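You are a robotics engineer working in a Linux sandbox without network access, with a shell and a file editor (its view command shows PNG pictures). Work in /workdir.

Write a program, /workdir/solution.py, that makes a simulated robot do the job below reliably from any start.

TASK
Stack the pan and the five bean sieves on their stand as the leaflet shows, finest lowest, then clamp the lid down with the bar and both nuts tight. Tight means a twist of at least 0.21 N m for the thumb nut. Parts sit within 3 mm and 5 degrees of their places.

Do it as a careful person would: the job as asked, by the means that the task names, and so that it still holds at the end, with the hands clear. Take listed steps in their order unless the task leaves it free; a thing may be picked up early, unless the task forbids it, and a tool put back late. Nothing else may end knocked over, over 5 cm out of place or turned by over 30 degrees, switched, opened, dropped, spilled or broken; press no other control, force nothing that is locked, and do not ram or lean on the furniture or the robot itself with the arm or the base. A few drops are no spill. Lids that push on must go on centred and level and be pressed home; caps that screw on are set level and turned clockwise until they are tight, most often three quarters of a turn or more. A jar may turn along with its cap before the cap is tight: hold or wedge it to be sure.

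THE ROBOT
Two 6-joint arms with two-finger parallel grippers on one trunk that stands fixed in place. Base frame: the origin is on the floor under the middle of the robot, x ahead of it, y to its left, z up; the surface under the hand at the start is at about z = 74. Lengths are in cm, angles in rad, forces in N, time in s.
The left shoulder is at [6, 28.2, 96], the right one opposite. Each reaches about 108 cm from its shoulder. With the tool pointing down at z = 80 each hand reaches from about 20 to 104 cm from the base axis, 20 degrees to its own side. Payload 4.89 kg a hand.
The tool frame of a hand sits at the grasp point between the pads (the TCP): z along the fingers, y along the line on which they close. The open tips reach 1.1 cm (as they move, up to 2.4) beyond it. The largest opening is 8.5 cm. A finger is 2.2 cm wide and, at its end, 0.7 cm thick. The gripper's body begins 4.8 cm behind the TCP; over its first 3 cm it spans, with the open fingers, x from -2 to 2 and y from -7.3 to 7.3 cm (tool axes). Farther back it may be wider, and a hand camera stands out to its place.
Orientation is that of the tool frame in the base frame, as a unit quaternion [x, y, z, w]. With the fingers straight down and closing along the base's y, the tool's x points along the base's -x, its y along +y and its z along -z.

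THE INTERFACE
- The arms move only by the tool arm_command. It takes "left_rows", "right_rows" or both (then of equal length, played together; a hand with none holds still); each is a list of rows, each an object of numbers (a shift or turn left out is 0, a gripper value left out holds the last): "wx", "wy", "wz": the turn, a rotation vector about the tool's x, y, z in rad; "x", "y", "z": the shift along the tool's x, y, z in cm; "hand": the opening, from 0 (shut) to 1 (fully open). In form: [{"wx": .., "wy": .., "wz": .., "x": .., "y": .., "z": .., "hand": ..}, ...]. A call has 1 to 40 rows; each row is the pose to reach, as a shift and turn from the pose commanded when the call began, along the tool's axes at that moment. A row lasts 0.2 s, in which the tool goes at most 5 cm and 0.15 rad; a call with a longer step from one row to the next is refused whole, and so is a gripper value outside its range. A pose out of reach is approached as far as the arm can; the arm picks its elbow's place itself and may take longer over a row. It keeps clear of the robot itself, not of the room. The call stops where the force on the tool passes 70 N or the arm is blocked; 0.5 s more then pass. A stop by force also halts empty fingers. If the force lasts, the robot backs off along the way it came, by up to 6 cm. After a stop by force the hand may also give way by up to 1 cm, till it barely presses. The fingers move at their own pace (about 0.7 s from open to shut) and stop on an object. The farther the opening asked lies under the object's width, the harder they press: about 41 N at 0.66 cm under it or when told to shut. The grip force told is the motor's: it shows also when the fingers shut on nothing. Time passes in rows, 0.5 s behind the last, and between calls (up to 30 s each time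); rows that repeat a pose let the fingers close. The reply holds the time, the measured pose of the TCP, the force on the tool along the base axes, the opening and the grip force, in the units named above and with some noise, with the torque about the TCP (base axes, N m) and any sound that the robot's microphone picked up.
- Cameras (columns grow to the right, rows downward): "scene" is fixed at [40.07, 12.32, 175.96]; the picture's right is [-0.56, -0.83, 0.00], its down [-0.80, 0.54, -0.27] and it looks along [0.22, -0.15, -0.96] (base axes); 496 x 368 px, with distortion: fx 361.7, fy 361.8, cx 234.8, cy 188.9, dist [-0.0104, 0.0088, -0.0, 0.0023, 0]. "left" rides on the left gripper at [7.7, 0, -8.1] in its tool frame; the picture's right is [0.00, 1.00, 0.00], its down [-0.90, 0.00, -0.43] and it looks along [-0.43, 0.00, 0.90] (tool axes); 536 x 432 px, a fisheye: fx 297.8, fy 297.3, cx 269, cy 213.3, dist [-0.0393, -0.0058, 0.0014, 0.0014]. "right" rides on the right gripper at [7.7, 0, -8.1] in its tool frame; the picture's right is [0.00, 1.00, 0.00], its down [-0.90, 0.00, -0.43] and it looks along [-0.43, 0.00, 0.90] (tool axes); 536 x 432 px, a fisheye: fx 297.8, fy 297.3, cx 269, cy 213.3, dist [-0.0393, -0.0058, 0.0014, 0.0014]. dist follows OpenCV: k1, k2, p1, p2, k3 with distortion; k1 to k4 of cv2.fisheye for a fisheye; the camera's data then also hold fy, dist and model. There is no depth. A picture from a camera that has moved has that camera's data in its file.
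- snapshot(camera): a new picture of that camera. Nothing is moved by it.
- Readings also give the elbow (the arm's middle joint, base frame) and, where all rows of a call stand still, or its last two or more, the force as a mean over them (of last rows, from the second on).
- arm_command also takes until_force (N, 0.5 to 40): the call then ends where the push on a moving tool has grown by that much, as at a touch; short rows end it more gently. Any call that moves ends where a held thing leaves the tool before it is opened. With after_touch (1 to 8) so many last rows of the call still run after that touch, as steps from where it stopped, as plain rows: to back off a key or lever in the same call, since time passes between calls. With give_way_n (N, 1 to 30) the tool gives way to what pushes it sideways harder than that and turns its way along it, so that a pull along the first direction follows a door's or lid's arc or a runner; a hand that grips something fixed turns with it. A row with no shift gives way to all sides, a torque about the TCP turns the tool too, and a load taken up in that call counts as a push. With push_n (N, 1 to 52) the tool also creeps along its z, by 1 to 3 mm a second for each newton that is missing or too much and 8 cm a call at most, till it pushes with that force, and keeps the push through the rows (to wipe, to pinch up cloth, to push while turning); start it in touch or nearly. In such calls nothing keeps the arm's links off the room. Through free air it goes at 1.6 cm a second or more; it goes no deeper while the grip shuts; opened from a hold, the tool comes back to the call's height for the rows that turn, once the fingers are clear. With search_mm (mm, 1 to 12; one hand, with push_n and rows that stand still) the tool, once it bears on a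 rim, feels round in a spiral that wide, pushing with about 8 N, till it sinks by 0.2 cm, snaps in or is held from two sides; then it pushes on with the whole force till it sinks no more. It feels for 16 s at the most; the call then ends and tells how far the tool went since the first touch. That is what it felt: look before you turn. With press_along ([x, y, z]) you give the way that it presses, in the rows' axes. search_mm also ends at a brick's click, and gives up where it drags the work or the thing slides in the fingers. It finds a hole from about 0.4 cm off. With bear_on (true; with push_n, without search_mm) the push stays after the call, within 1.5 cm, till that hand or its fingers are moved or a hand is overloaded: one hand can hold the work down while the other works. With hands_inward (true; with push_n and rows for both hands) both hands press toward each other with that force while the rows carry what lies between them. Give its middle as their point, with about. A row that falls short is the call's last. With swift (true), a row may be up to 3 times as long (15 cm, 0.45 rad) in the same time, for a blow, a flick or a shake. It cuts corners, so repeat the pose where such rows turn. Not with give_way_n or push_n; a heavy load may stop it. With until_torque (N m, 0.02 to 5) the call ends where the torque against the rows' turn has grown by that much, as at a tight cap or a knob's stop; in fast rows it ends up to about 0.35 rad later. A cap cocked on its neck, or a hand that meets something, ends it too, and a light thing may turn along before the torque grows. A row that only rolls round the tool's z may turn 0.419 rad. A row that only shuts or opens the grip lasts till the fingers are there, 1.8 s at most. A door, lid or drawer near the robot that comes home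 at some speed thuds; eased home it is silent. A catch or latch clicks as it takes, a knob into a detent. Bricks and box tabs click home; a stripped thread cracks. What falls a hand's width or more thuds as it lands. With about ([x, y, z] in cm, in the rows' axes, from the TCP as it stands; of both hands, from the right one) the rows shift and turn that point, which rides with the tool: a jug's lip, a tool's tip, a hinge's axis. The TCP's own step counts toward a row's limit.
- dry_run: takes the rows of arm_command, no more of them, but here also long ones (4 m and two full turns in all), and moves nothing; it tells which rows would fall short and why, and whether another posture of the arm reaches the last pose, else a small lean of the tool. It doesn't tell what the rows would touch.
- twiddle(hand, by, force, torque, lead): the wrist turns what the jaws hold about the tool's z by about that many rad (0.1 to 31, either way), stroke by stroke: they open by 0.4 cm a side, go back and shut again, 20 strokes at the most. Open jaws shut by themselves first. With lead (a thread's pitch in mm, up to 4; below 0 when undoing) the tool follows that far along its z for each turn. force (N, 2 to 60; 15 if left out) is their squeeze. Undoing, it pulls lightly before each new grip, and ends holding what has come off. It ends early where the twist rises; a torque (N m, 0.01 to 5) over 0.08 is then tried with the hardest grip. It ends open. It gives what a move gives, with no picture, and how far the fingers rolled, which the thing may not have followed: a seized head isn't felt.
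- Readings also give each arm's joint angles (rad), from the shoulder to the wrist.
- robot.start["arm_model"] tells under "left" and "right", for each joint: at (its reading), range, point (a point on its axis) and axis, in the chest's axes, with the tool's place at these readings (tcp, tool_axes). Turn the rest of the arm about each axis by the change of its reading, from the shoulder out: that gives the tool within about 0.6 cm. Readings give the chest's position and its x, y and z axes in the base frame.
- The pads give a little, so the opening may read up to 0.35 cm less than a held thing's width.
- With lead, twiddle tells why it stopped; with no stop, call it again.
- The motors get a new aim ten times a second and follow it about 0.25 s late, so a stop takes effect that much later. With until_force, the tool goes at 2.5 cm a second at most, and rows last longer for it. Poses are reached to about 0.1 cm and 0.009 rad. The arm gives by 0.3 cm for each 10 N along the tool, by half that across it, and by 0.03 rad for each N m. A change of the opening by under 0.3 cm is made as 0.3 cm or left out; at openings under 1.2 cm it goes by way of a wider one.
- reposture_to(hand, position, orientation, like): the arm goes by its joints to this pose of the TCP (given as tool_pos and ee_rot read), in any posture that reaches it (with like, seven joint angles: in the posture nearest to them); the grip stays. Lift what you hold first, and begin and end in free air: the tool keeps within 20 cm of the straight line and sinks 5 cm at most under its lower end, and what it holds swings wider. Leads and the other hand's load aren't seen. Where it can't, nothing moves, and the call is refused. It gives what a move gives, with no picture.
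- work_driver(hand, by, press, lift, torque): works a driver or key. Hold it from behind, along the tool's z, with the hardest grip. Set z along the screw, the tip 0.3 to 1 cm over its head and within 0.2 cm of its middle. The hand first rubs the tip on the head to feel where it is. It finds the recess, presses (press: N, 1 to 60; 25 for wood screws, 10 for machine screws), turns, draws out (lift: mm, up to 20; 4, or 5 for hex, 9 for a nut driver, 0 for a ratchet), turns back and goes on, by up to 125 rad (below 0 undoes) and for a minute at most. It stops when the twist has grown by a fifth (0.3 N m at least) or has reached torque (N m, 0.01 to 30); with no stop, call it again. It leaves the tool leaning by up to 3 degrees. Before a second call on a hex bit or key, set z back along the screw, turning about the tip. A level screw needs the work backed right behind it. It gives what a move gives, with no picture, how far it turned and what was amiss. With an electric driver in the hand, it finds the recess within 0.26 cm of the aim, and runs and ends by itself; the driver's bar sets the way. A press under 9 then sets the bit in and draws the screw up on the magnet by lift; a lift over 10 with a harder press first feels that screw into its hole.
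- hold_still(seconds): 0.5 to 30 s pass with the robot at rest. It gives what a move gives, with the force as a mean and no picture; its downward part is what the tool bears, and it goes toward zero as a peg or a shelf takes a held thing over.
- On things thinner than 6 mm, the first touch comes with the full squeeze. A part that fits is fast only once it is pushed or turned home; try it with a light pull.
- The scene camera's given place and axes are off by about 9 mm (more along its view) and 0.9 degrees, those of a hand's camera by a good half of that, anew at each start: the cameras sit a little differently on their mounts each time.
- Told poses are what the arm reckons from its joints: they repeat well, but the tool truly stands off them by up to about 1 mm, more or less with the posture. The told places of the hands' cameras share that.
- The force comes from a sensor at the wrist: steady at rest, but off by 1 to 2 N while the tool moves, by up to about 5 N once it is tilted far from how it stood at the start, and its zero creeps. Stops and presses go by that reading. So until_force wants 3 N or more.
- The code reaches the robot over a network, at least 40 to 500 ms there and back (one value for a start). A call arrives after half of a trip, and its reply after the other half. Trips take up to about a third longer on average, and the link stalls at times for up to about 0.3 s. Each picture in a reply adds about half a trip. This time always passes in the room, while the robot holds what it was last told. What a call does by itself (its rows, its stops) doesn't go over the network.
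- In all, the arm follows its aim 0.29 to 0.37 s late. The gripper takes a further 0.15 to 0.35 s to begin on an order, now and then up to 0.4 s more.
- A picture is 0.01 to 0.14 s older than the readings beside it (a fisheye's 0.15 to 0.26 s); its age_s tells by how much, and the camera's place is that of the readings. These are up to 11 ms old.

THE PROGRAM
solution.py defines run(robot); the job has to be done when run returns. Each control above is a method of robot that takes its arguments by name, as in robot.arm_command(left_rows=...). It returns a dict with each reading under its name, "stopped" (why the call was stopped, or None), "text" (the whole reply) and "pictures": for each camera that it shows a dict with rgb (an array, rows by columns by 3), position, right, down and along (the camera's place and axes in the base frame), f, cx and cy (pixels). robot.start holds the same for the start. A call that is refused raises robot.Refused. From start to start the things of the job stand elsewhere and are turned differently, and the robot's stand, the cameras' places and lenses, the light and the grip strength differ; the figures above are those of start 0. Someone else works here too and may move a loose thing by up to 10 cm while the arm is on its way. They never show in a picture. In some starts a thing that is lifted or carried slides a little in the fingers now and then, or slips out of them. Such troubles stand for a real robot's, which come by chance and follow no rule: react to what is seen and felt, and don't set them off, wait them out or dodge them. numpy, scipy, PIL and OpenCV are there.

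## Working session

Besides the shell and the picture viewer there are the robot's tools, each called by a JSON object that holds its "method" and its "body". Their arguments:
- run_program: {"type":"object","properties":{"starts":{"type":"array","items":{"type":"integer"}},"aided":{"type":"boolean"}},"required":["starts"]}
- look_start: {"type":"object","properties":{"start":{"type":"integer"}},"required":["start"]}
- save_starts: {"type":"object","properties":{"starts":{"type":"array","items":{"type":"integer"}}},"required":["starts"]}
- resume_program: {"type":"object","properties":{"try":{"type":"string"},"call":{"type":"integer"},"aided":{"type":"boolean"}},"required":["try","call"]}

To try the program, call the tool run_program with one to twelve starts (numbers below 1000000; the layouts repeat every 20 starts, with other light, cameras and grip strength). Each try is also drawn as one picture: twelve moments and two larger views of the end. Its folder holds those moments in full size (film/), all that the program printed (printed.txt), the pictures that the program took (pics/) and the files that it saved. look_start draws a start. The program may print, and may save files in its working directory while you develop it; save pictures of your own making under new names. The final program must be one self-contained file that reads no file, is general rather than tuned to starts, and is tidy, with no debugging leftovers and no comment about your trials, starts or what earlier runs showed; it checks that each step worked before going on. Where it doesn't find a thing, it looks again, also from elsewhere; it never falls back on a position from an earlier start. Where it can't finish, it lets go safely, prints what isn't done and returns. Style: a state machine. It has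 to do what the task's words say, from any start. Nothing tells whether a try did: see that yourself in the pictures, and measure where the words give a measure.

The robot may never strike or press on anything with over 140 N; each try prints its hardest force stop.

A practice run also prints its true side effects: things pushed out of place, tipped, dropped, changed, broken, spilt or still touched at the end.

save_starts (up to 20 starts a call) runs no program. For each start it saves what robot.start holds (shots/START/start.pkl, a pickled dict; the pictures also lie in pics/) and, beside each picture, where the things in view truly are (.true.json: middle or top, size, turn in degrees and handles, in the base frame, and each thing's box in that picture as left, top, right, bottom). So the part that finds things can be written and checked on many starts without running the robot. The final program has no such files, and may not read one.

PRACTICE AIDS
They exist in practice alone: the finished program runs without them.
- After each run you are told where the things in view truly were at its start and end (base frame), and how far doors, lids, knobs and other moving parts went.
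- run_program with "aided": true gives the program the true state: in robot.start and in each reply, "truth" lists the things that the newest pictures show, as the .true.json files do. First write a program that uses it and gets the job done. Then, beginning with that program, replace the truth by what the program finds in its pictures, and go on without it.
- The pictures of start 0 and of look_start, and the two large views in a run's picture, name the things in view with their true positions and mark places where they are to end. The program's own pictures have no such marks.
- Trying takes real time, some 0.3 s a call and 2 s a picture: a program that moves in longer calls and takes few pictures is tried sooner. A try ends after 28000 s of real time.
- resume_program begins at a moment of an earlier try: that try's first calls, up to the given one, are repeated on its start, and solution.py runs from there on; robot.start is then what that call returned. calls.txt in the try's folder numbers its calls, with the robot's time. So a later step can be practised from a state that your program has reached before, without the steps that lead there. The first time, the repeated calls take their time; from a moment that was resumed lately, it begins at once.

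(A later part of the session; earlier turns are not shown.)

View /workdir/v/f91.png

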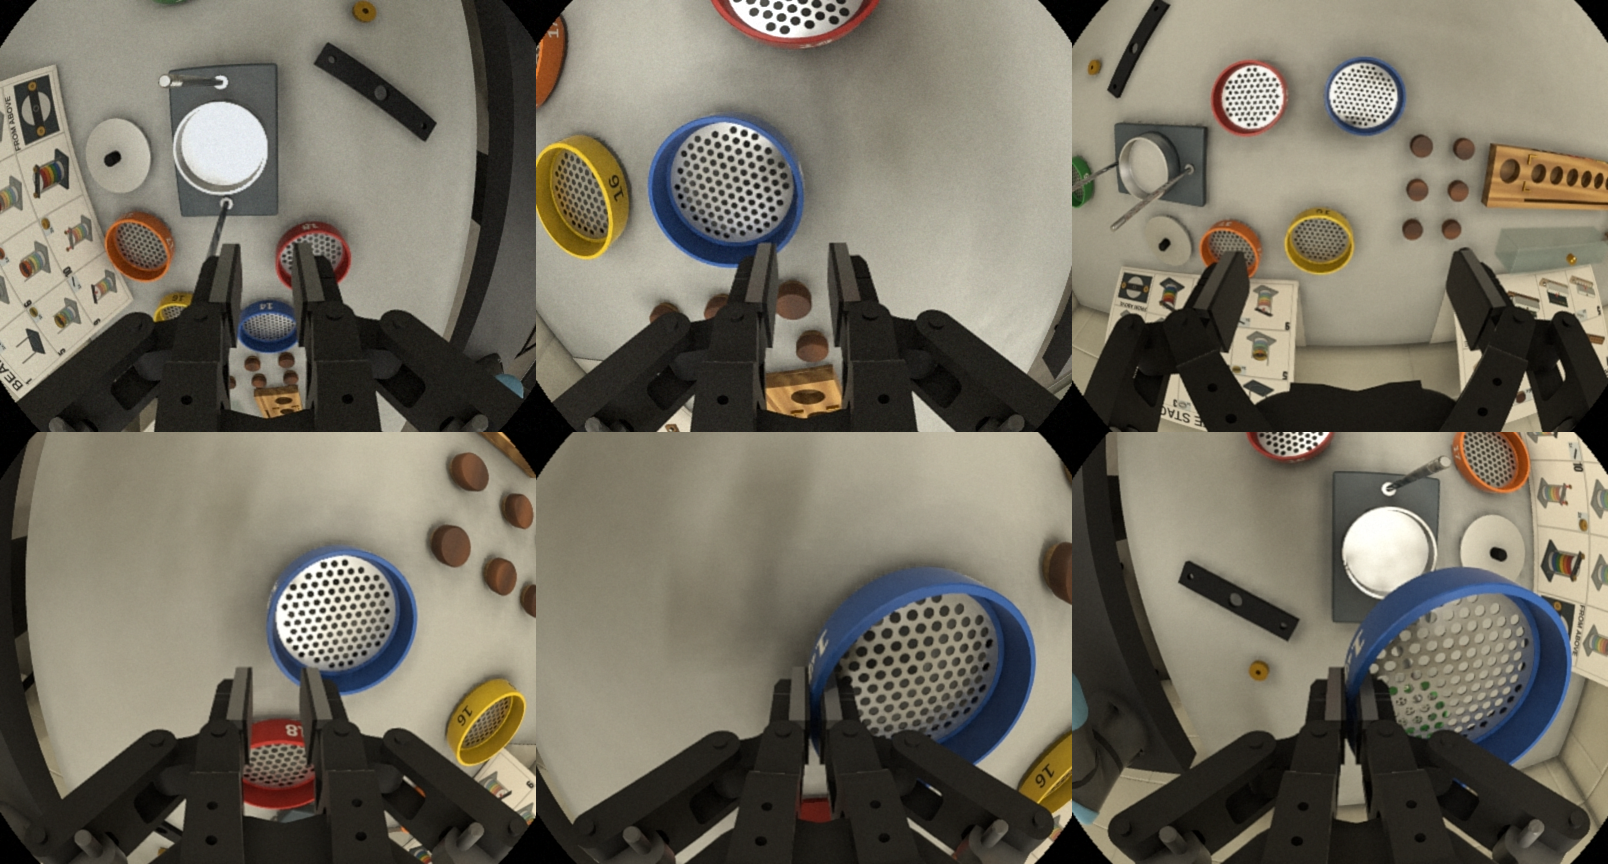

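View /workdir/v/f86.png

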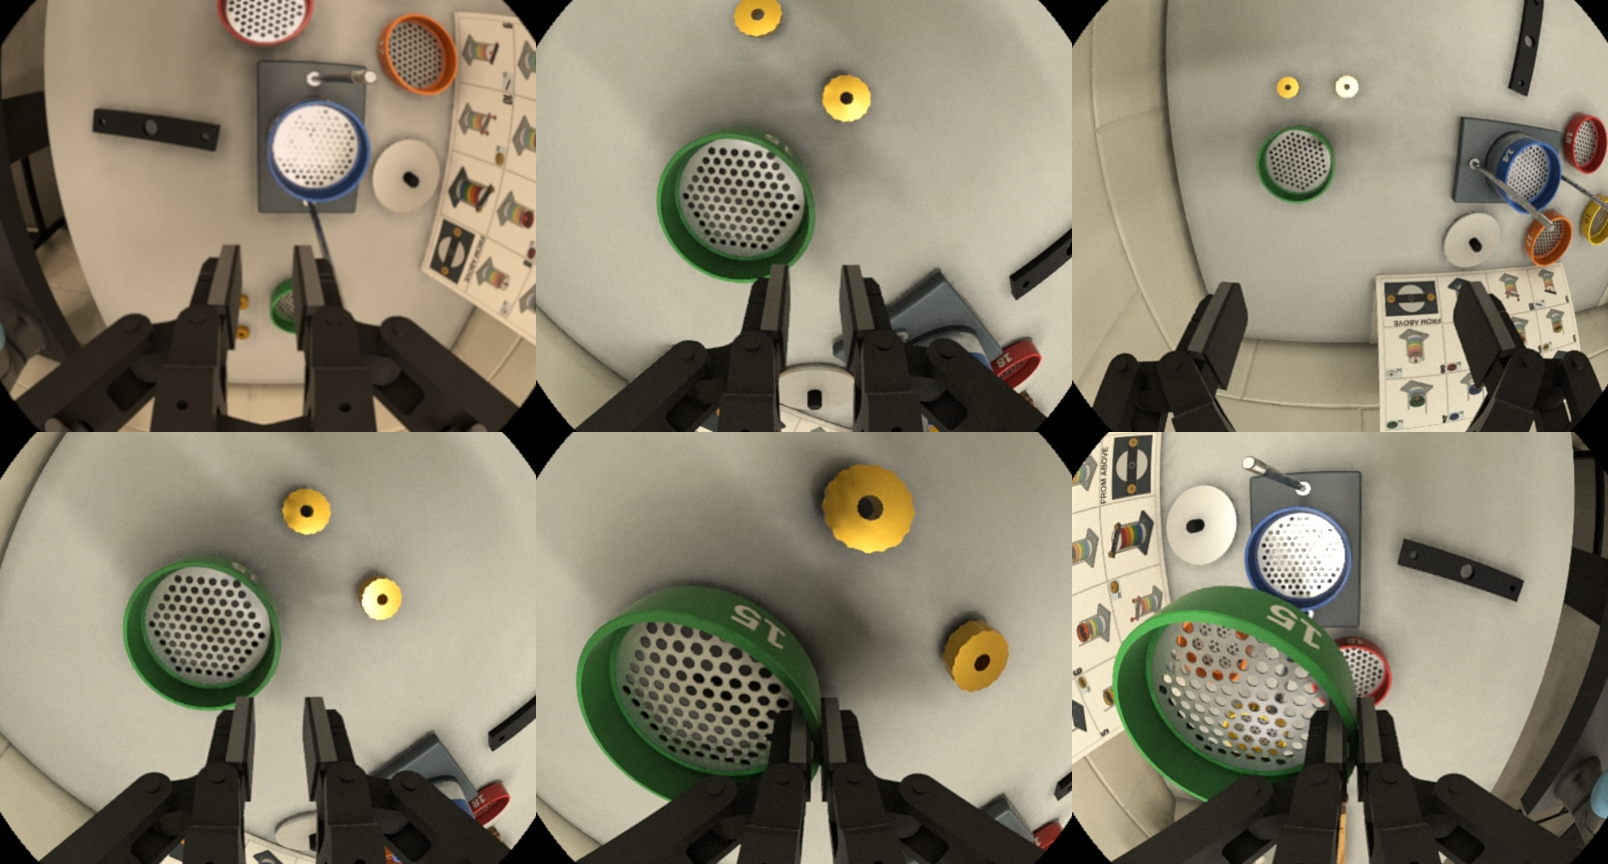

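{"method": "run_program", "body": {"starts": [92,93,94,95,96,97,98,99,100,101,102,103]}}

```text
start 92: the program ran to its end; ended at 931 s after 376 calls; force stops 0; side effects: none; picture: runs/040_start92/film.png
truly, at the start (base frame, cm): sieve stand middle [46.3, -21.4, 85.1], turned 169.0 degrees; silver catch pan middle [72.6, -29.1, 75.8], turned 88.0 degrees; blue sieve middle [56.2, 20.4, 75.8], turned -2.0 degrees; green sieve middle [53.2, -43.5, 75.8], turned 34.0 degrees; yellow sieve middle [76.6, 19.6, 75.8], turned 77.0 degrees; orange sieve middle [68.4, 3.0, 75.8], turned -100.0 degrees; red sieve middle [51.8, 6.3, 75.8], turned -70.0 degrees; sieve lid middle [69.0, -14.5, 75.7], turned -35.0 degrees; black clamp bar middle [38.9, 7.7, 74.6], turned -83.0 degrees; thumb nut middle [63.7, -30.1, 74.8], turned -6.0 degrees; thumb nut middle [54.6, -8.4, 74.8], turned 34.0 degrees; cork stopper middle [62.3, 30.0, 75.1], turned 90.0 degrees; cork stopper middle [69.1, 30.0, 75.1], turned 90.0 degrees; cork stopper middle [55.5, 30.0, 75.1], turned 90.0 degrees; cork stopper middle [62.3, 36.8, 75.1], turned 90.0 degrees; cork stopper middle [69.1, 36.8, 75.1], turned 90.0 degrees
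truly, at the end (base frame, cm): sieve stand middle [46.3, -21.4, 85.1], turned 169.0 degrees; silver catch pan middle [46.2, -21.5, 77.8], turned 107.0 degrees; blue sieve middle [46.2, -21.5, 80.6], turned -43.0 degrees; green sieve middle [46.2, -21.5, 83.4], turned 54.0 degrees; yellow sieve middle [46.1, -21.6, 86.2], turned 36.0 degrees; orange sieve middle [46.1, -21.6, 89.0], turned -127.0 degrees; red sieve middle [46.1, -21.6, 91.8], turned -97.0 degrees; sieve lid middle [46.2, -21.6, 94.5], turned -46.0 degrees; black clamp bar middle [46.3, -21.5, 94.6], turned -11.0 degrees; thumb nut middle [53.7, -22.9, 95.9], turned -134.0 degrees; thumb nut middle [38.8, -19.9, 96.0], turned -8.0 degrees; cork stopper middle [55.5, 36.8, 75.1], turned 90.0 degrees; cork stopper middle [55.5, 30.0, 75.1], turned 90.0 degrees; oak display block middle [59.5, 60.2, 75.6], turned -90.0 degrees; cork stopper middle [62.3, 36.8, 75.1], turned 90.0 degrees; cork stopper middle [62.3, 30.0, 75.1], turned 90.0 degrees
pan: the fingers did not close on it
Done: pan, sieves and lid are stacked, and the bar is clamped with both nuts tight.

start 93: the program ran to its end; ended at 824 s after 330 calls; force stops 0; side effects: none; picture: runs/040_start93/film.png
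truly, at the start (base frame, cm): sieve stand middle [63.1, -4.2, 85.1], turned -91.0 degrees; silver catch pan middle [75.5, -23.4, 75.8], turned 5.0 degrees; blue sieve middle [63.3, 14.7, 75.8], turned -175.0 degrees; green sieve middle [71.7, -42.9, 75.8], turned 60.0 degrees; yellow sieve middle [84.1, 29.3, 75.8], turned -105.0 degrees; orange sieve middle [77.1, 4.2, 75.8], turned -90.0 degrees; red sieve middle [44.8, 15.0, 75.8], turned 86.0 degrees; sieve lid middle [78.5, -8.3, 75.7], turned 90.0 degrees; black clamp bar middle [52.0, -29.0, 74.6], turned 72.0 degrees; thumb nut middle [47.0, -4.6, 74.8], turned -48.0 degrees; thumb nut middle [46.2, 5.9, 74.8], turned 84.0 degrees; cork stopper middle [60.5, 35.0, 75.1], turned 90.0 degrees; cork stopper middle [67.3, 35.0, 75.1], turned 90.0 degrees; cork stopper middle [60.5, 41.8, 75.1], turned 90.0 degrees; cork stopper middle [67.3, 41.8, 75.1], turned 90.0 degrees; cork stopper middle [74.1, 35.0, 75.1], turned 90.0 degrees
truly, at the end (base frame, cm): sieve stand middle [63.1, -4.2, 85.1], turned -91.0 degrees; silver catch pan middle [63.1, -4.3, 77.8], turned 35.0 degrees; blue sieve middle [63.1, -4.2, 80.6], turned 170.0 degrees; green sieve middle [63.1, -4.2, 83.4], turned 104.0 degrees; yellow sieve middle [63.2, -4.1, 86.2], turned -136.0 degrees; orange sieve middle [63.2, -4.1, 89.0], turned -137.0 degrees; red sieve middle [63.1, -4.1, 91.8], turned 70.0 degrees; sieve lid middle [63.1, -4.1, 94.5], turned 88.0 degrees; black clamp bar middle [63.1, -4.2, 94.6], turned 89.0 degrees; thumb nut middle [63.0, -11.8, 96.0], turned -101.0 degrees; thumb nut middle [63.3, 3.4, 95.9], turned -55.0 degrees; cork stopper middle [60.5, 41.8, 75.1], turned 90.0 degrees; cork stopper middle [60.5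, 35.0, 75.1], turned 90.0 degrees; cork stopper middle [67.3, 41.8, 75.1], turned 90.0 degrees; cork stopper middle [67.3, 35.0, 75.1], turned 90.0 degrees; oak display block middle [64.5, 65.2, 75.6], turned -90.0 degrees
Done: pan, sieves and lid are stacked, and the bar is clamped with both nuts tight.

start 94: the program ran to its end; ended at 927 s after 392 calls; force stops 0; side effects: none; picture: runs/040_start94/film.png
truly, at the start (base frame, cm): sieve stand middle [59.7, -13.8, 85.1], turned -91.0 degrees; silver catch pan middle [63.2, -44.6, 75.8], turned 122.0 degrees; blue sieve middle [43.3, 7.6, 75.8], turned 109.0 degrees; green sieve middle [38.2, -36.4, 75.8], turned 177.0 degrees; yellow sieve middle [67.9, 18.6, 75.8], turned -115.0 degrees; orange sieve middle [72.4, 3.8, 75.8], turned -98.0 degrees; red sieve middle [37.3, -11.8, 75.8], turned -174.0 degrees; sieve lid middle [73.5, -14.5, 75.7], turned 90.0 degrees; black clamp bar middle [49.5, -12.8, 74.6], turned -90.0 degrees; thumb nut middle [52.8, -31.3, 74.8], turned -42.0 degrees; thumb nut middle [58.7, 1.6, 74.8], turned -22.0 degrees; cork stopper middle [55.5, 30.0, 75.1], turned 90.0 degrees; cork stopper middle [62.3, 30.0, 75.1], turned 90.0 degrees; cork stopper middle [69.1, 30.0, 75.1], turned 90.0 degrees; cork stopper middle [55.5, 36.8, 75.1], turned 90.0 degrees; cork stopper middle [62.3, 36.8, 75.1], turned 90.0 degrees
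truly, at the end (base frame, cm): sieve stand middle [59.7, -13.8, 85.1], turned -91.0 degrees; silver catch pan middle [59.8, -13.9, 77.8], turned 167.0 degrees; blue sieve middle [59.8, -13.9, 80.6], turned 92.0 degrees; green sieve middle [59.8, -13.9, 83.4], turned -137.0 degrees; yellow sieve middle [59.8, -13.9, 86.2], turned -146.0 degrees; orange sieve middle [59.8, -13.9, 89.0], turned -113.0 degrees; red sieve middle [59.8, -13.9, 91.8], turned -161.0 degrees; sieve lid middle [59.8, -13.9, 94.5], turned 74.0 degrees; black clamp bar middle [59.8, -13.9, 94.6], turned -91.0 degrees; thumb nut middle [59.6, -21.4, 95.9], turned -169.0 degrees; thumb nut middle [59.8, -6.2, 96.0], turned -47.0 degrees; cork stopper middle [55.5, 36.8, 75.1], turned 90.0 degrees; cork stopper middle [55.5, 30.0, 75.1], turned 90.0 degrees; cork stopper middle [62.3, 36.8, 75.1], turned 90.0 degrees; oak display block middle [59.5, 60.2, 75.6], turned -90.0 degrees; cork stopper middle [62.3, 30.0, 75.1], turned 90.0 degrees
first nut: it does not go down on to its seat
Done: pan, sieves and lid are stacked, and the bar is clamped with both nuts tight.

start 95: the program ran to its end; ended at 969 s after 357 calls; force stops 0; side effects: none; picture: runs/040_start95/film.png
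truly, at the start (base frame, cm): sieve stand middle [74.9, -2.6, 85.1], turned 92.0 degrees; silver catch pan middle [92.7, -35.3, 75.8], turned -75.0 degrees; blue sieve middle [74.6, 18.0, 75.8], turned -95.0 degrees; green sieve middle [72.8, -25.7, 75.8], turned -94.0 degrees; yellow sieve middle [87.5, 20.0, 75.8], turned -90.0 degrees; orange sieve middle [88.5, 6.5, 75.8], turned -90.0 degrees; red sieve middle [59.5, 11.7, 75.8], turned 158.0 degrees; sieve lid middle [88.5, -9.5, 75.7], turned 90.0 degrees; black clamp bar middle [56.3, -6.7, 74.6], turned 72.0 degrees; thumb nut middle [71.2, -16.2, 74.8], turned -117.0 degrees; thumb nut middle [63.0, -33.3, 74.8], turned -164.0 degrees; cork stopper middle [70.5, 35.0, 75.1], turned 90.0 degrees; cork stopper middle [70.5, 41.8, 75.1], turned 90.0 degrees; cork stopper middle [77.3, 35.0, 75.1], turned 90.0 degrees; cork stopper middle [77.3, 41.8, 75.1], turned 90.0 degrees; cork stopper middle [84.1, 35.0, 75.1], turned 90.0 degrees
truly, at the end (base frame, cm): sieve stand middle [74.9, -2.6, 85.1], turned 92.0 degrees; silver catch pan middle [74.9, -2.6, 77.8], turned -44.0 degrees; blue sieve middle [74.9, -2.6, 80.6], turned -125.0 degrees; green sieve middle [74.8, -2.6, 83.4], turned -62.0 degrees; yellow sieve middle [74.8, -2.6, 86.2], turned -119.0 degrees; orange sieve middle [74.9, -2.6, 89.0], turned -43.0 degrees; red sieve middle [74.9, -2.6, 91.8], turned 144.0 degrees; sieve lid middle [74.9, -2.6, 94.5], turned 92.0 degrees; black clamp bar middle [75.0, -2.7, 94.6], turned 92.0 degrees; thumb nut middle [74.6, 5.0, 96.0], turned -139.0 degrees; thumb nut middle [75.2, -10.2, 96.0], turned 83.0 degrees
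second nut: the right arm stopped: stopped in row 7 (right hand): the held thing left the tool; the commanded pose is now the measured one
Done: pan, sieves and lid are stacked, and the bar is clamped with both nuts tight.

start 96: the program ran to its end; ended at 736 s after 340 calls; force stops 0; side effects: none; picture: runs/040_start96/film.png
truly, at the start (base frame, cm): sieve stand middle [67.2, -16.6, 85.1], turned -89.0 degrees; silver catch pan middle [77.4, -39.7, 75.8], turned -29.0 degrees; blue sieve middle [73.8, 11.5, 75.8], turned -112.0 degrees; green sieve middle [56.6, -41.7, 75.8], turned 161.0 degrees; yellow sieve middle [92.6, 16.1, 75.8], turned 162.0 degrees; orange sieve middle [83.5, -3.5, 75.8], turned -90.0 degrees; red sieve middle [57.0, 5.3, 75.8], turned 171.0 degrees; sieve lid middle [83.3, -18.7, 75.7], turned 88.0 degrees; black clamp bar middle [51.8, -22.3, 74.6], turned 121.0 degrees; thumb nut middle [49.1, -10.4, 74.8], turned 92.0 degrees; thumb nut middle [61.0, -53.3, 74.8], turned -93.0 degrees; cork stopper middle [65.5, 25.0, 75.1], turned 90.0 degrees; cork stopper middle [72.3, 25.0, 75.1], turned 90.0 degrees; cork stopper middle [65.5, 31.8, 75.1], turned 90.0 degrees; cork stopper middle [72.3, 31.8, 75.1], turned 90.0 degrees; cork stopper middle [79.1, 25.0, 75.1], turned 90.0 degrees
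truly, at the end (base frame, cm): sieve stand middle [67.2, -16.6, 85.1], turned -89.0 degrees; silver catch pan middle [67.3, -16.6, 77.8], turned 17.0 degrees; blue sieve middle [67.3, -16.5, 80.6], turned -142.0 degrees; green sieve middle [67.3, -16.6, 83.4], turned -151.0 degrees; yellow sieve middle [67.3, -16.6, 86.2], turned 147.0 degrees; orange sieve middle [67.2, -16.6, 89.0], turned -90.0 degrees; red sieve middle [67.3, -16.5, 91.8], turned 158.0 degrees; sieve lid middle [67.3, -16.5, 94.5], turned 87.0 degrees; black clamp bar middle [67.2, -16.5, 94.6], turned 91.0 degrees; thumb nut middle [67.1, -9.0, 96.0], turned 104.0 degrees; thumb nut middle [67.4, -24.2, 95.9], turned 146.0 degrees; cork stopper middle [65.5, 31.8, 75.1], turned 90.0 degrees
first nut: the right arm stopped: stopped in row 11 (right hand): the held thing left the tool; the commanded pose is now the measured one
Done: pan, sieves and lid are stacked, and the bar is clamped with both nuts tight.

start 97: the program ran to its end; ended at 667 s after 327 calls; force stops 0; side effects: none; picture: runs/040_start97/film.png
truly, at the start (base frame, cm): sieve stand middle [59.0, -11.5, 85.1], turned -90.0 degrees; silver catch pan middle [81.2, -40.5, 75.8], turned 86.0 degrees; blue sieve middle [57.3, 19.6, 75.8], turned -87.0 degrees; green sieve middle [59.3, -35.4, 75.8], turned 93.0 degrees; yellow sieve middle [71.0, 15.2, 75.8], turned -92.0 degrees; orange sieve middle [72.7, -0.3, 75.8], turned -88.0 degrees; red sieve middle [33.4, 3.2, 75.8], turned -18.0 degrees; sieve lid middle [72.9, -13.3, 75.7], turned 88.0 degrees; black clamp bar middle [47.0, -20.2, 74.6], turned -96.0 degrees; thumb nut middle [53.8, 2.4, 74.8], turned -170.0 degrees; thumb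 nut middle [39.0, -12.4, 74.8], turned 43.0 degrees; cork stopper middle [55.5, 30.0, 75.1], turned 90.0 degrees; cork stopper middle [62.3, 30.0, 75.1], turned 90.0 degrees; cork stopper middle [55.5, 36.8, 75.1], turned 90.0 degrees; sieve leaflet middle [89.9, -10.0, 87.3], turned -90.0 degrees; cork stopper middle [62.3, 36.8, 75.1], turned 90.0 degrees
truly, at the end (base frame, cm): sieve stand middle [59.0, -11.5, 85.1], turned -90.0 degrees; silver catch pan middle [59.0, -11.5, 77.8], turned 133.0 degrees; blue sieve middle [58.9, -11.5, 80.6], turned -115.0 degrees; green sieve middle [58.9, -11.6, 83.4], turned 123.0 degrees; yellow sieve middle [59.0, -11.6, 86.2], turned -121.0 degrees; orange sieve middle [58.9, -11.5, 89.0], turned -133.0 degrees; red sieve middle [58.9, -11.6, 91.8], turned -18.0 degrees; sieve lid middle [59.0, -11.6, 94.5], turned 88.0 degrees; black clamp bar middle [59.0, -11.5, 94.6], turned -90.0 degrees; thumb nut middle [59.0, -3.9, 96.0], turned 131.0 degrees; thumb nut middle [59.0, -19.1, 95.9], turned -97.0 degrees; cork stopper middle [55.5, 36.8, 75.1], turned 90.0 degrees; cork stopper middle [55.5, 30.0, 75.1], turned 90.0 degrees; oak display block middle [59.5, 60.2, 75.6], turned -90.0 degrees; cork stopper middle [62.3, 36.8, 75.1], turned 90.0 degrees; cork stopper middle [62.3, 30.0, 75.1], turned 90.0 degrees
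blue: the arm met something on the way down
Done: pan, sieves and lid are stacked, and the bar is clamped with both nuts tight.

start 98: the program ran to its end; ended at 852 s after 346 calls; force stops 0; side effects: none; picture: runs/040_start98/film.png
truly, at the start (base frame, cm): sieve stand middle [58.4, -8.3, 85.1], turned -93.0 degrees; silver catch pan middle [72.4, -35.1, 75.8], turned 82.0 degrees; blue sieve middle [54.4, 15.8, 75.8], turned 84.0 degrees; green sieve middle [40.4, -40.6, 75.8], turned 19.0 degrees; yellow sieve middle [71.5, 17.4, 75.8], turned -76.0 degrees; orange sieve middle [73.0, 0.2, 75.8], turned -90.0 degrees; red sieve middle [36.1, -4.2, 75.8], turned 11.0 degrees; sieve lid middle [72.7, -17.8, 75.7], turned 90.0 degrees; black clamp bar middle [48.0, -12.0, 74.6], turned -90.0 degrees; thumb nut middle [57.5, -22.4, 74.8], turned 42.0 degrees; thumb nut middle [40.6, -20.0, 74.8], turned 84.0 degrees; cork stopper middle [62.3, 30.0, 75.1], turned 90.0 degrees; cork stopper middle [69.1, 30.0, 75.1], turned 90.0 degrees; cork stopper middle [55.5, 30.0, 75.1], turned 90.0 degrees; cork stopper middle [62.3, 36.8, 75.1], turned 90.0 degrees; cork stopper middle [69.1, 36.8, 75.1], turned 90.0 degrees
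truly, at the end (base frame, cm): sieve stand middle [58.4, -8.3, 85.1], turned -93.0 degrees; silver catch pan middle [58.5, -8.3, 77.8], turned 109.0 degrees; blue sieve middle [58.4, -8.3, 80.6], turned 67.0 degrees; green sieve middle [58.4, -8.4, 83.4], turned 62.0 degrees; yellow sieve middle [58.4, -8.3, 86.2], turned -109.0 degrees; orange sieve middle [58.3, -8.3, 89.0], turned -138.0 degrees; red sieve middle [58.4, -8.3, 91.8], turned 24.0 degrees; sieve lid middle [58.4, -8.3, 94.5], turned 102.0 degrees; black clamp bar middle [58.5, -8.4, 94.6], turned -93.0 degrees; thumb nut middle [58.8, -0.7, 96.0], turned 26.0 degrees; thumb nut middle [58.0, -15.9, 95.9], turned -38.0 degrees; cork stopper middle [55.5, 36.8, 75.1], turned 90.0 degrees; cork stopper middle [55.5, 30.0, 75.1], turned 90.0 degrees; cork stopper middle [62.3, 36.8, 75.1], turned 90.0 degrees; oak display block middle [59.5, 60.2, 75.6], turned -90.0 degrees; cork stopper middle [62.3, 30.0, 75.1], turned 90.0 degrees
Done: pan, sieves and lid are stacked, and the bar is clamped with both nuts tight.

start 99: the program ran to its end; ended at 745 s after 314 calls; force stops 0; side effects: none; picture: runs/040_start99/film.png
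truly, at the start (base frame, cm): sieve stand middle [64.5, -5.0, 85.1], turned -90.0 degrees; silver catch pan middle [72.5, -26.3, 75.8], turned 83.0 degrees; blue sieve middle [50.8, 25.4, 75.8], turned -87.0 degrees; green sieve middle [56.9, -43.9, 75.8], turned 109.0 degrees; yellow sieve middle [72.2, 24.4, 75.8], turned -75.0 degrees; orange sieve middle [78.4, 5.9, 75.8], turned -90.0 degrees; red sieve middle [48.3, 10.9, 75.8], turned -77.0 degrees; sieve lid middle [78.5, -9.5, 75.7], turned 90.0 degrees; black clamp bar middle [47.2, -5.6, 74.6], turned 44.0 degrees; thumb nut middle [52.8, -19.4, 74.8], turned -43.0 degrees; thumb nut middle [44.5, -17.5, 74.8], turned 80.0 degrees; cork stopper middle [74.1, 35.0, 75.1], turned 90.0 degrees; cork stopper middle [67.3, 35.0, 75.1], turned 90.0 degrees; cork stopper middle [60.5, 35.0, 75.1], turned 90.0 degrees; cork stopper middle [74.1, 41.8, 75.1], turned 90.0 degrees; cork stopper middle [67.3, 41.8, 75.1], turned 90.0 degrees
truly, at the end (base frame, cm): sieve stand middle [64.5, -5.0, 85.1], turned -90.0 degrees; silver catch pan middle [64.5, -5.0, 77.8], turned 113.0 degrees; blue sieve middle [64.6, -5.0, 80.6], turned -103.0 degrees; green sieve middle [64.6, -5.0, 83.4], turned 154.0 degrees; yellow sieve middle [64.5, -5.0, 86.2], turned -106.0 degrees; orange sieve middle [64.5, -5.0, 89.0], turned -134.0 degrees; red sieve middle [64.5, -5.1, 91.8], turned -78.0 degrees; sieve lid middle [64.5, -5.1, 94.5], turned 90.0 degrees; black clamp bar middle [64.4, -5.1, 94.6], turned 90.0 degrees; thumb nut middle [64.5, 2.6, 96.0], turned -70.0 degrees; thumb nut middle [64.5, -12.6, 95.9], turned -76.0 degrees; cork stopper middle [60.5, 41.8, 75.1], turned 90.0 degrees; cork stopper middle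 [60.5, 35.0, 75.1], turned 90.0 degrees; cork stopper middle [67.3, 41.8, 75.1], turned 90.0 degrees; cork stopper middle [67.3, 35.0, 75.1], turned 90.0 degrees
Done: pan, sieves and lid are stacked, and the bar is clamped with both nuts tight.

start 100: the program ran to its end; ended at 960 s after 391 calls; force stops 0; side effects: none; picture: runs/040_start100/film.png
truly, at the start (base frame, cm): sieve stand middle [69.0, -9.0, 85.1], turned -94.0 degrees; silver catch pan middle [68.4, -28.5, 75.8], turned -66.0 degrees; blue sieve middle [71.1, 17.8, 75.8], turned -76.0 degrees; green sieve middle [67.2, -45.9, 75.8], turned 7.0 degrees; yellow sieve middle [85.7, 20.9, 75.8], turned 83.0 degrees; orange sieve middle [83.5, 1.5, 75.8], turned -90.0 degrees; red sieve middle [54.9, 14.6, 75.8], turned 119.0 degrees; sieve lid middle [83.5, -14.5, 75.7], turned 90.0 degrees; black clamp bar middle [57.6, -13.5, 74.6], turned -89.0 degrees; thumb nut middle [53.2, 0.8, 74.8], turned -151.0 degrees; thumb nut middle [41.5, -21.6, 74.8], turned 88.0 degrees; cork stopper middle [65.5, 30.0, 75.1], turned 90.0 degrees; cork stopper middle [65.5, 36.8, 75.1], turned 90.0 degrees; cork stopper middle [72.3, 30.0, 75.1], turned 90.0 degrees; cork stopper middle [72.3, 36.8, 75.1], turned 90.0 degrees; cork stopper middle [79.1, 30.0, 75.1], turned 90.0 degrees
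truly, at the end (base frame, cm): sieve stand middle [69.0, -9.0, 85.1], turned -94.0 degrees; silver catch pan middle [69.0, -9.0, 77.8], turned -39.0 degrees; blue sieve middle [69.0, -9.0, 80.6], turned -109.0 degrees; green sieve middle [69.0, -9.0, 83.4], turned 78.0 degrees; yellow sieve middle [68.9, -9.0, 86.2], turned 50.0 degrees; orange sieve middle [69.0, -9.0, 89.0], turned -65.0 degrees; red sieve middle [69.0, -9.0, 91.8], turned 99.0 degrees; sieve lid middle [69.1, -9.0, 94.5], turned 100.0 degrees; black clamp bar middle [69.1, -9.1, 94.6], turned -94.0 degrees; thumb nut middle [69.5, -1.4, 96.0], turned 169.0 degrees; thumb nut middle [68.5, -16.5, 96.0], turned -162.0 degrees; cork stopper middle [65.5, 36.8, 75.1], turned 90.0 degrees; cork stopper middle [65.5, 30.0, 75.1], turned 90.0 degrees
second nut: the right arm stopped: stopped in row 6 (right hand): the held thing left the tool; the commanded pose is now the measured one
Done: pan, sieves and lid are stacked, and the bar is clamped with both nuts tight.

start 101: the program ran to its end; ended at 948 s after 426 calls; force stops 0; side effects: none; picture: runs/040_start101/film.png
truly, at the start (base frame, cm): sieve stand middle [68.4, -10.3, 85.1], turned -91.0 degrees; silver catch pan middle [52.2, -31.2, 75.8], turned -18.0 degrees; blue sieve middle [60.8, 19.4, 75.8], turned -103.0 degrees; green sieve middle [70.6, -33.2, 75.8], turned -25.0 degrees; yellow sieve middle [80.0, 18.9, 75.8], turned 168.0 degrees; orange sieve middle [82.2, 1.5, 75.8], turned -91.0 degrees; red sieve middle [54.8, 5.0, 75.8], turned -88.0 degrees; sieve lid middle [82.3, -13.9, 75.7], turned 90.0 degrees; black clamp bar middle [58.0, -12.0, 74.6], turned -90.0 degrees; thumb nut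 middle [46.2, -13.3, 74.8], turned 32.0 degrees; thumb nut middle [86.2, -31.8, 74.8], turned 175.0 degrees; cork stopper middle [65.5, 30.0, 75.1], turned 90.0 degrees; cork stopper middle [72.3, 30.0, 75.1], turned 90.0 degrees; cork stopper middle [65.5, 36.8, 75.1], turned 90.0 degrees; cork stopper middle [72.3, 36.8, 75.1], turned 90.0 degrees; cork stopper middle [79.1, 30.0, 75.1], turned 90.0 degrees
truly, at the end (base frame, cm): sieve stand middle [68.4, -10.3, 85.1], turned -91.0 degrees; silver catch pan middle [68.5, -10.3, 77.8], turned 11.0 degrees; blue sieve middle [68.5, -10.3, 80.6], turned -119.0 degrees; green sieve middle [68.5, -10.2, 83.4], turned 3.0 degrees; yellow sieve middle [68.4, -10.2, 86.2], turned 135.0 degrees; orange sieve middle [68.4, -10.2, 89.0], turned -61.0 degrees; red sieve middle [68.4, -10.3, 91.8], turned -105.0 degrees; sieve lid middle [68.4, -10.3, 94.5], turned 88.0 degrees; black clamp bar middle [68.4, -10.3, 94.6], turned -91.0 degrees; thumb nut middle [68.5, -2.7, 96.0], turned -15.0 degrees; thumb nut middle [68.2, -17.9, 95.9], turned 68.0 degrees; cork stopper middle [65.5, 36.8, 75.1], turned 90.0 degrees; cork stopper middle [65.5, 30.0, 75.1], turned 90.0 degrees
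pan: it does not stay where it is seen
pan: it does not stay where it is seen
Done: pan, sieves and lid are stacked, and the bar is clamped with both nuts tight.

start 102: the program ran to its end; ended at 747 s after 314 calls; force stops 0; side effects: none; picture: runs/040_start102/film.png
truly, at the start (base frame, cm): sieve stand middle [62.3, -2.8, 85.1], turned -90.0 degrees; silver catch pan middle [74.5, -22.9, 75.8], turned -91.0 degrees; blue sieve middle [63.4, 20.8, 75.8], turned -84.0 degrees; green sieve middle [79.3, -41.1, 75.8], turned -41.0 degrees; yellow sieve middle [79.7, 23.8, 75.8], turned -84.0 degrees; orange sieve middle [77.7, 10.2, 75.8], turned -95.0 degrees; red sieve middle [39.5, 10.5, 75.8], turned -35.0 degrees; sieve lid middle [77.4, -6.6, 75.7], turned 100.0 degrees; black clamp bar middle [43.3, -17.0, 74.6], turned -117.0 degrees; thumb nut middle [59.1, -22.0, 74.8], turned -109.0 degrees; thumb nut middle [52.2, -29.5, 74.8], turned -76.0 degrees; cork stopper middle [60.5, 35.0, 75.1], turned 90.0 degrees; cork stopper middle [67.3, 35.0, 75.1], turned 90.0 degrees; cork stopper middle [60.5, 41.8, 75.1], turned 90.0 degrees; cork stopper middle [74.1, 35.0, 75.1], turned 90.0 degrees; cork stopper middle [67.3, 41.8, 75.1], turned 90.0 degrees
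truly, at the end (base frame, cm): sieve stand middle [62.3, -2.8, 85.1], turned -90.0 degrees; silver catch pan middle [62.3, -2.7, 77.8], turned -61.0 degrees; blue sieve middle [62.3, -2.8, 80.6], turned -113.0 degrees; green sieve middle [62.3, -2.7, 83.4], turned 4.0 degrees; yellow sieve middle [62.3, -2.7, 86.2], turned -114.0 degrees; orange sieve middle [62.3, -2.8, 89.0], turned -141.0 degrees; red sieve middle [62.3, -2.8, 91.8], turned -36.0 degrees; sieve lid middle [62.3, -2.8, 94.5], turned 99.0 degrees; black clamp bar middle [62.3, -2.8, 94.6], turned -90.0 degrees; thumb nut middle [62.3, 4.8, 96.0], turned -130.0 degrees; thumb nut middle [62.3, -10.4, 95.9], turned 167.0 degrees; cork stopper middle [60.5, 41.8, 75.1], turned 90.0 degrees; cork stopper middle [60.5, 35.0, 75.1], turned 90.0 degrees; cork stopper middle [67.3, 41.8, 75.1], turned 90.0 degrees; cork stopper middle [67.3, 35.0, 75.1], turned 90.0 degrees
Done: pan, sieves and lid are stacked, and the bar is clamped with both nuts tight.

start 103: the program ran to its end; ended at 773 s after 365 calls; force stops 0; side effects: none; picture: runs/040_start103/film.png
truly, at the start (base frame, cm): sieve stand middle [64.8, -6.4, 85.1], turned -88.0 degrees; silver catch pan middle [77.5, -23.5, 75.8], turned 90.0 degrees; blue sieve middle [63.2, 24.9, 75.8], turned -155.0 degrees; green sieve middle [60.3, -39.4, 75.8], turned -105.0 degrees; yellow sieve middle [77.5, 20.0, 75.8], turned -90.0 degrees; orange sieve middle [78.5, 6.5, 75.8], turned -90.0 degrees; red sieve middle [58.7, 10.9, 75.8], turned -89.0 degrees; sieve lid middle [78.5, -9.5, 75.7], turned 90.0 degrees; black clamp bar middle [47.8, -5.6, 74.6], turned -53.0 degrees; thumb nut middle [59.6, -21.5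, 74.8], turned -17.0 degrees; thumb nut middle [64.6, -28.6, 74.8], turned -173.0 degrees; cork stopper middle [60.5, 35.0, 75.1], turned 90.0 degrees; cork stopper middle [67.3, 35.0, 75.1], turned 90.0 degrees; cork stopper middle [60.5, 41.8, 75.1], turned 90.0 degrees; cork stopper middle [67.3, 41.8, 75.1], turned 90.0 degrees; cork stopper middle [74.1, 35.0, 75.1], turned 90.0 degrees
truly, at the end (base frame, cm): sieve stand middle [64.8, -6.4, 85.1], turned -88.0 degrees; silver catch pan middle [64.8, -6.4, 77.8], turned 106.0 degrees; blue sieve middle [64.8, -6.4, 80.6], turned 178.0 degrees; green sieve middle [64.8, -6.5, 83.4], turned -59.0 degrees; yellow sieve middle [64.8, -6.4, 86.2], turned -118.0 degrees; orange sieve middle [64.8, -6.4, 89.0], turned -72.0 degrees; red sieve middle [64.8, -6.5, 91.8], turned -103.0 degrees; sieve lid middle [64.7, -6.5, 94.5], turned 92.0 degrees; black clamp bar middle [64.7, -6.5, 94.6], turned -88.0 degrees; thumb nut middle [64.5, 1.2, 96.0], turned -69.0 degrees; thumb nut middle [65.0, -14.0, 96.0], turned 94.0 degrees; cork stopper middle [60.5, 41.8, 75.1], turned 90.0 degrees; cork stopper middle [60.5, 35.0, 75.1], turned 90.0 degrees; cork stopper middle [67.3, 41.8, 75.1], turned 90.0 degrees; cork stopper middle [67.3, 35.0, 75.1], turned 90.0 degrees
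Done: pan, sieves and lid are stacked, and the bar is clamped with both nuts tight.
```

```bash
cd /workdir; ls runs/040_start101/pics | grep png | head -60 | tr '\n' ' '; echo; sed -n 30,150p runs/040_start101/calls.txt | awk '{printf "%s %s %s;", $1,$2,substr($4,1,4)}'; echo; sed -n 1290,1428p solution.py
```

```text
000_left.png 000_right.png 000_scene.png 003_left.png 005_right.png 009_left.png 011_right.png 017_left.png 020_left.png 024_left.png 028_left.png 033_right.png 037_right.png 041_right.png 045_right.png 049_right.png 053_right.png 057_right.png 061_right.png 065_right.png 068_right.png 072_right.png 076_right.png 079_right.png 083_right.png 086_right.png 090_right.png 094_right.png 097_right.png 101_right.png 107_right.png 110_right.png 114_right.png 118_right.png 121_right.png 125_right.png 128_right.png 132_right.png 135_right.png 139_right.png 142_right.png 146_right.png 149_right.png 155_right.png 158_right.png 162_right.png 165_right.png 171_right.png 175_right.png 179_right.png 185_right.png 189_right.png 194_right.png 198_right.png 202_right.png 208_right.png 211_right.png 217_right.png 221_right.png 224_right.png 
30 52.9 snap;31 56.2 arm_;32 57.4 hold;33 57.6 snap;34 60.8 arm_;35 62.0 hold;36 62.2 snap;37 76.8 arm_;38 78.0 hold;39 78.2 snap;40 82.0 arm_;41 83.2 hold;42 83.4 snap;43 86.3 arm_;44 87.5 hold;45 87.7 snap;46 92.4 arm_;47 93.6 hold;48 93.8 snap;49 97.6 arm_;50 98.8 hold;51 99.0 snap;52 101.9 arm_;53 103.1 hold;54 103.3 snap;55 107.9 arm_;56 109.2 hold;57 109.4 snap;58 113.1 arm_;59 114.3 hold;60 114.5 snap;61 117.4 arm_;62 118.6 hold;63 118.8 snap;64 123.5 arm_;65 124.7 hold;66 124.8 snap;67 128.6 arm_;68 129.8 hold;69 130.1 snap;70 132.9 arm_;71 134.1 hold;72 134.3 snap;73 139.0 arm_;74 140.2 hold;75 140.4 snap;76 144.1 arm_;77 145.3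 hold;78 145.5 snap;79 148.4 arm_;80 149.6 hold;81 149.8 snap;82 151.4 hold;83 153.7 arm_;84 156.1 arm_;85 157.3 hold;86 157.5 snap;87 163.4 arm_;88 164.6 hold;89 164.9 snap;90 172.2 arm_;91 173.3 hold;92 173.6 snap;93 182.9 arm_;94 184.1 hold;95 184.3 snap;96 188.1 arm_;97 189.3 hold;98 189.5 snap;99 195.2 arm_;100 196.3 hold;101 196.6 snap;102 203.6 arm_;103 204.8 hold;104 205.0 snap;105 214.2 arm_;106 215.3 hold;107 215.6 snap;108 222.4 arm_;109 223.6 hold;110 223.8 snap;111 229.5 arm_;112 230.7 hold;113 230.9 snap;114 238.6 arm_;115 239.8 hold;116 240.0 snap;117 246.9 arm_;118 248.1 hold;119 248.3 snap;120 254.2 arm_;121 255.4 hold;122 255.6 snap;123 260.3 hold;124 262.1 arm_;125 264.3 arm_;126 265.5 hold;127 265.7 snap;128 271.4 arm_;129 272.6 hold;130 272.8 snap;131 280.4 arm_;132 281.6 hold;133 281.8 snap;134 291.0 arm_;135 292.2 hold;136 292.4 snap;137 297.6 arm_;138 300.2 arm_;139 301.8 arm_;140 303.0 hold;141 303.2 snap;142 305.3 arm_;143 309.5 arm_;144 310.7 hold;145 310.9 snap;146 313.9 arm_;147 315.1 hold;148 315.2 snap;149 317.3 arm_;150 319.9 arm_;

    def aim(self):
        """Correct the delivery pose for the latest goal and hold."""
        turn = heading_and_lean(self.release)[0] - heading_and_lean(self.goal @ inverse(self.hold))[0]
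        turn = turn if self.part.round else np.pi * np.round(turn / np.pi)
        self.release = self.goal @ frame(turn=turn * UP) @ inverse(self.hold)

    # ------------------------------------------------------------ moving

    def move(self, *targets, **options):
        if self.arm.go(*targets, **options):
            self.blocks[self.arm].append(targets[-1])
            raise Trouble(f"the {self.arm.side} arm stopped: {self.arm.stopped}")

    def travel(self, target, height=TRAVEL, **options):
        self.move(*self.arm.route(target, height), **options)

    def rise(self):
        if self.arm.position[2] < TRAVEL - 0.3:
            self.move(self.arm.within_reach(raised(self.arm.pose, TRAVEL - self.arm.position[2])))

    def park(self, arm):
        rest = hand_pose((40, -46 * arm.sign, 108), np.pi)
        if apart(arm.pose, rest) > 2 and arm.go(*arm.route(rest)):
            raise Trouble(f"the {arm.side} arm stopped: {arm.stopped}")

    def use(self, arm):
        self.park(self.arms[arm is self.arms[0]])
        self.arm = arm

    def overlook_stand(self):
        """A view of the whole stand from above."""
        arm = self.arm
        spot = self.stand.pose[:3, 3] + 5 * unit(self.stand.pose[:3, 1] * np.sign(-self.stand.pose[0, 1]))
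        self.travel(arm.within_reach(hand_pose((*spot[:2], TRAVEL + 2), 0.95 * np.pi)), opening=Arm.OPEN)
        view = self.look()
        if not self.watch_stand(view):
            before = self.stand.pose
            self.search(self.stand)
            self.put_stand(facing(self.stand.pose, before))
            raise Trouble("the stand has moved")
        return view

    def gripping(self):
        girth = GIRTH[self.part.kind]
        return girth - 0.3 < self.arm.width < girth + 0.5

    def check_hold(self):
        """Look at the held part, note where it lies in the fingers, and return the view."""
        view = self.look()
        hold = in_hand(view, self.part, self.hold) if self.gripping() else None
        if hold is None:
            raise Trouble("it is not in the hand as it should be")
        self.hold, self.part.pose = hold, view.hand @ hold
        return view

    def let_go(self):
        if self.hold is not None:
            self.part.pose = self.arm.pose @ self.hold
        self.arm.grip(OPENING[self.part.kind])
        self.hold = None

    # ------------------------------------------------------------ states: finding and taking

    def survey(self):
        """Look over the bench with both hands, and let each measure its camera round the stand."""
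        views = []
        for x, y, z in ((54, 26, 114), (70, 30, 108)):
            routes = [arm.route(hand_pose((x, -arm.sign * y, z), np.pi)) for arm in self.arms]
            if go_together(self.arms, routes, Arm.OPEN):
                raise Trouble("the arms stopped on their way to look round")
            views += [arm.look() for arm in self.arms]
        if not self.find(self.stand, views):
            self.search(self.stand)
        for arm in self.arms:
            self.use(arm)
            spot = self.stand.pose[:2, 3] + 7 * unit(arm.base[:2] - self.stand.pose[:2, 3])
            ahead = np.pi + arm.posture(hand_pose((*spot, TRAVEL), np.pi))[0]
            for turn, back, z in ((-1.7, 0, 104), (-0.6, 5, 112), (0.6, 0, 104), (1.7, 2, 108)):
                self.travel(arm.within_reach(hand_pose((spot[0] - back, spot[1], z), ahead + turn)))
                views.insert(0, arm.look())
            self.measure_camera([view for view in views if view.arm is arm])
        for part in sorted(self.order, key=lambda part: part.name == "pan"):
            if part.pose is None:
                self.find(part, views)
        if all(part.pose is not None for part in self.nuts):
            self.pair_nuts()
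        if all(part.pose is not None for part in self.order):
            self.back = max(part.pose[0, 3] for part in self.others()) + 6.5
        spots = np.array([part.pose[:2, 3] for part in self.others()])
        self.places = [upright(*(a + b) / 2) for a, b in combinations_with_replacement(spots, 2)]
        self.wall = min(self.wall, spots[:, 1].min() - 20)
        return self.approach

    def pair_nuts(self):
        """The nut nearer to the stand goes first, and on the rod that is farther from the other nut."""
        first, second = self.nuts
        first.pose, second.pose = sorted((first.pose, second.pose), key=lambda pose: apart(pose, self.stand.pose))
        if apart(self.seat(first), second.pose) < apart(self.seat(second), second.pose):
            self.seats[first], self.seats[second] = self.seats[second], self.seats[first]

    def measure_camera(self, views):
        arm, marks = self.arm, []
        for part in (self.stand, *self.layers[1:-1], self.bar):
            if self.find(part, views) if part.pose is None else any(self.find_near(part, view, 3) for view in views):
                marks.append(part)
        if self.stand in marks:
            for part, pose in zip(marks, calibrate(arm, views, marks, self.others)):
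                part.pose = pose
            arm.calibrated = (agreement(views[:4], self.stand, self.stand.pose, self.others(self.stand)) or 0) > 0.6
        if not arm.calibrated:
            arm.mount, self.stand.pose = np.zeros(6), None
            raise Trouble(f"the {arm.side} camera could not be measured")

    def approach(self):
        """Go over the next part until it is seen to lie where the grasp was planned."""
        part = self.part = next(part for part in self.order if part not in self.placed)
        if self.attempts[part] >= ATTEMPTS:
            return self.give_up
        if part.pose is None:
            self.search(part)
        for _ in range(5):
            cost, arm, grasp, self.release, self.errand = self.choose(part)
            planned = part.pose
            if np.isinf(cost):
                raise Trouble("no hand can get at it")
            self.use(arm)
            self.travel(arm.within_reach(raised(backed(grasp, 3), 6)), opening=OPENING[part.kind])
            view = self.look()
            if not (self.on_stack(part, planned) and self.find_on_stack(part, view) or self.find_near(part, view)):
                self.search(part)
                continue
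            part.pose = facing(part.pose, planned, part.round)
            self.grasp = part.pose @ inverse(planned) @ grasp
            if (apart(self.grasp, grasp) < 1.2 and np.abs(self.grasp - grasp)[:3, :3].max() < 0.15
                    and self.clearance(arm, self.grasp, part, part.pose) > 0.1):
                return self.take
        raise Trouble("it does not stay where it is seen")
```

```bash
cd /workdir && python -c "
from PIL import Image
def sheet(paths,out):
    ims=[Image.open(p).convert('RGB') for p in paths]
    w,h=ims[0].size
    S=Image.new('RGB',(w*3,h*((len(ims)+2)//3)))
    for i,m in enumerate(ims): S.paste(m,((i%3)*w,(i//3)*h))
    S.save(out)
sheet(['runs/040_start101/pics/%s.png'%n for n in ['049_right','053_right','057_right','107_right','110_right','114_right','155_right','165_right','171_right']],'v/f101.png')
"; grep -n "def find_near" -A32 solution.py; grep -n "def search" -A32 solution.py;  grep -n "def find(" -A32 solution.py
```

```text
1076:    def find_near(self, part, view, span=12):
1077-        x, y = part.pose[:2, 3]
1078-        return self.find(part, [view], ((x - span, x + span), (y - span, y + span)))
1079-
1080-    def find_on_stack(self, part, view):
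1081-        """Look for a part that lies on top of the stack, seated or askew."""
1082-        seat, others = self.seat(part), self.unstacked(part)
1083-        trials = [raised(seat, lift) for lift in (0, ENTRY[part.kind])]
1084-        trials += [seat @ frame(0.5 * UP, 0.1 * direction(k * np.pi / 3)) for k in range(6)]
1085-        pose = best_of(view, part, trials, others, 0.5 if part.kind == "nut" else 2.0)
1086-        found = proof(view, part, pose, others) > 0.6 and pose[2, 3] > seat[2, 3] - 0.5
1087-        if found:
1088-            part.pose = pose
1089-        return found
1090-
1091-    def search(self, part):
1092-        """Look for a part from one place after another, with either hand."""
1093-        spots = [((x, side * y, 110), heading) for heading in (np.pi, 0.6 * np.pi, 1.4 * np.pi)
1094-                 for x, y in ((64, 14), (68, 34), (46, 30)) for side in (-1, 1)]
1095-        spots.sort(key=lambda spot: (spot[1] != np.pi, (spot[0][1] > 0) != (self.arm.side == "left")))
1096-        if part.pose is not None:
1097-            x, y = part.pose[:2, 3]
1098-            spots.insert(0, ((np.clip(x - 3, 42, 80), np.clip(y, -40, 35), 108), np.pi))
1099-        for position, heading in spots:
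1100-            self.use(self.arms[int(position[1] < 0)])
1101-            self.travel(self.arm.within_reach(hand_pose(position, heading)), opening=Arm.OPEN)
1102-            if self.find(part, [self.look()]):
1103-                return
1104-        self.attempts[self.part] += 2
1105-        raise Trouble(f"the {part.name} is nowhere to be seen")
1106-
1107-    def watch_stand(self, view):
1108-        """Bring the stand's pose up to date; returns False if the view shows that it has gone."""
1091:    def search(self, part):
1092-        """Look for a part from one place after another, with either hand."""
1093-        spots = [((x, side * y, 110), heading) for heading in (np.pi, 0.6 * np.pi, 1.4 * np.pi)
1094-                 for x, y in ((64, 14), (68, 34), (46, 30)) for side in (-1, 1)]
1095-        spots.sort(key=lambda spot: (spot[1] != np.pi, (spot[0][1] > 0) != (self.arm.side == "left")))
1096-        if part.pose is not None:
1097-            x, y = part.pose[:2, 3]
1098-            spots.insert(0, ((np.clip(x - 3, 42, 80), np.clip(y, -40, 35), 108), np.pi))
1099-        for position, heading in spots:
1100-            self.use(self.arms[int(position[1] < 0)])
1101-            self.travel(self.arm.within_reach(hand_pose(position, heading)), opening=Arm.OPEN)
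1102-            if self.find(part, [self.look()]):
1103-                return
1104-        self.attempts[self.part] += 2
1105-        raise Trouble(f"the {part.name} is nowhere to be seen")
1106-
1107-    def watch_stand(self, view):
1108-        """Bring the stand's pose up to date; returns False if the view shows that it has gone."""
1109-        others = self.others(self.stand)
1110-        pose = fit([view], self.stand, self.stand.pose, others, 0.4)
1111-        share = agreement([view], self.stand, pose, others)
1112-        if share is None:
1113-            return True
1114-        if share < 0.55:
1115-            before = self.stand.pose
1116-            x, y = before[:2, 3]
1117-            found = sightings(view, self.stand, ((x - 12, x + 12), (y - 12, y + 12)), self.unstacked(self.stand))
1118-            if not found:
1119-                return False
1120-            pose = facing(max(found, key=lambda entry: entry[0])[1], before)
1121-        self.put_stand(pose)
1122-        return True
1123-
1053:    def find(self, part, views, area=BENCH):
1054-        """Look for a part on the table; sets its pose and returns whether it was found.
1055-
1056-        After a mishap it may lie any way up.
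1057-        """
1058-        others, fallen = self.others(part), self.attempts.get(part)
1059-        area = ((area[0][0], min(area[0][1], self.back + 4.5)), area[1])
1060-        best = (0.3 if part.name == "pan" else 0.5 if fallen and part.kind == "nut" else 0.4, None)
1061-        for view in views:
1062-            own = [other for other in views if other.arm is view.arm and view.arm.calibrated]
1063-            for certainty, pose in (fallen_sightings if fallen else sightings)(view, part, area, others):
1064-                if len(own) > 1:
1065-                    pose = fit(own, part, pose, others, 0.3)
1066-                    certainty *= min(1.0, (agreement(own, part, pose, others) or 0.0) / 0.7) ** 2
1067-                if part.pose is not None and apart(pose, part.pose) < 1.5:
1068-                    certainty += 0.15
1069-                best = max(best, (certainty, pose), key=lambda entry: entry[0])
1070-            if best[0] > 0.55:
1071-                break
1072-        if best[1] is not None:
1073-            part.pose = best[1]
1074-        return best[1] is not None
1075-
1076-    def find_near(self, part, view, span=12):
1077-        x, y = part.pose[:2, 3]
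1078-        return self.find(part, [view], ((x - span, x + span), (y - span, y + span)))
1079-
1080-    def find_on_stack(self, part, view):
1081-        """Look for a part that lies on top of the stack, seated or askew."""
1082-        seat, others = self.seat(part), self.unstacked(part)
1083-        trials = [raised(seat, lift) for lift in (0, ENTRY[part.kind])]
1084-        trials += [seat @ frame(0.5 * UP, 0.1 * direction(k * np.pi / 3)) for k in range(6)]
1085-        pose = best_of(view, part, trials, others, 0.5 if part.kind == "nut" else 2.0)
```

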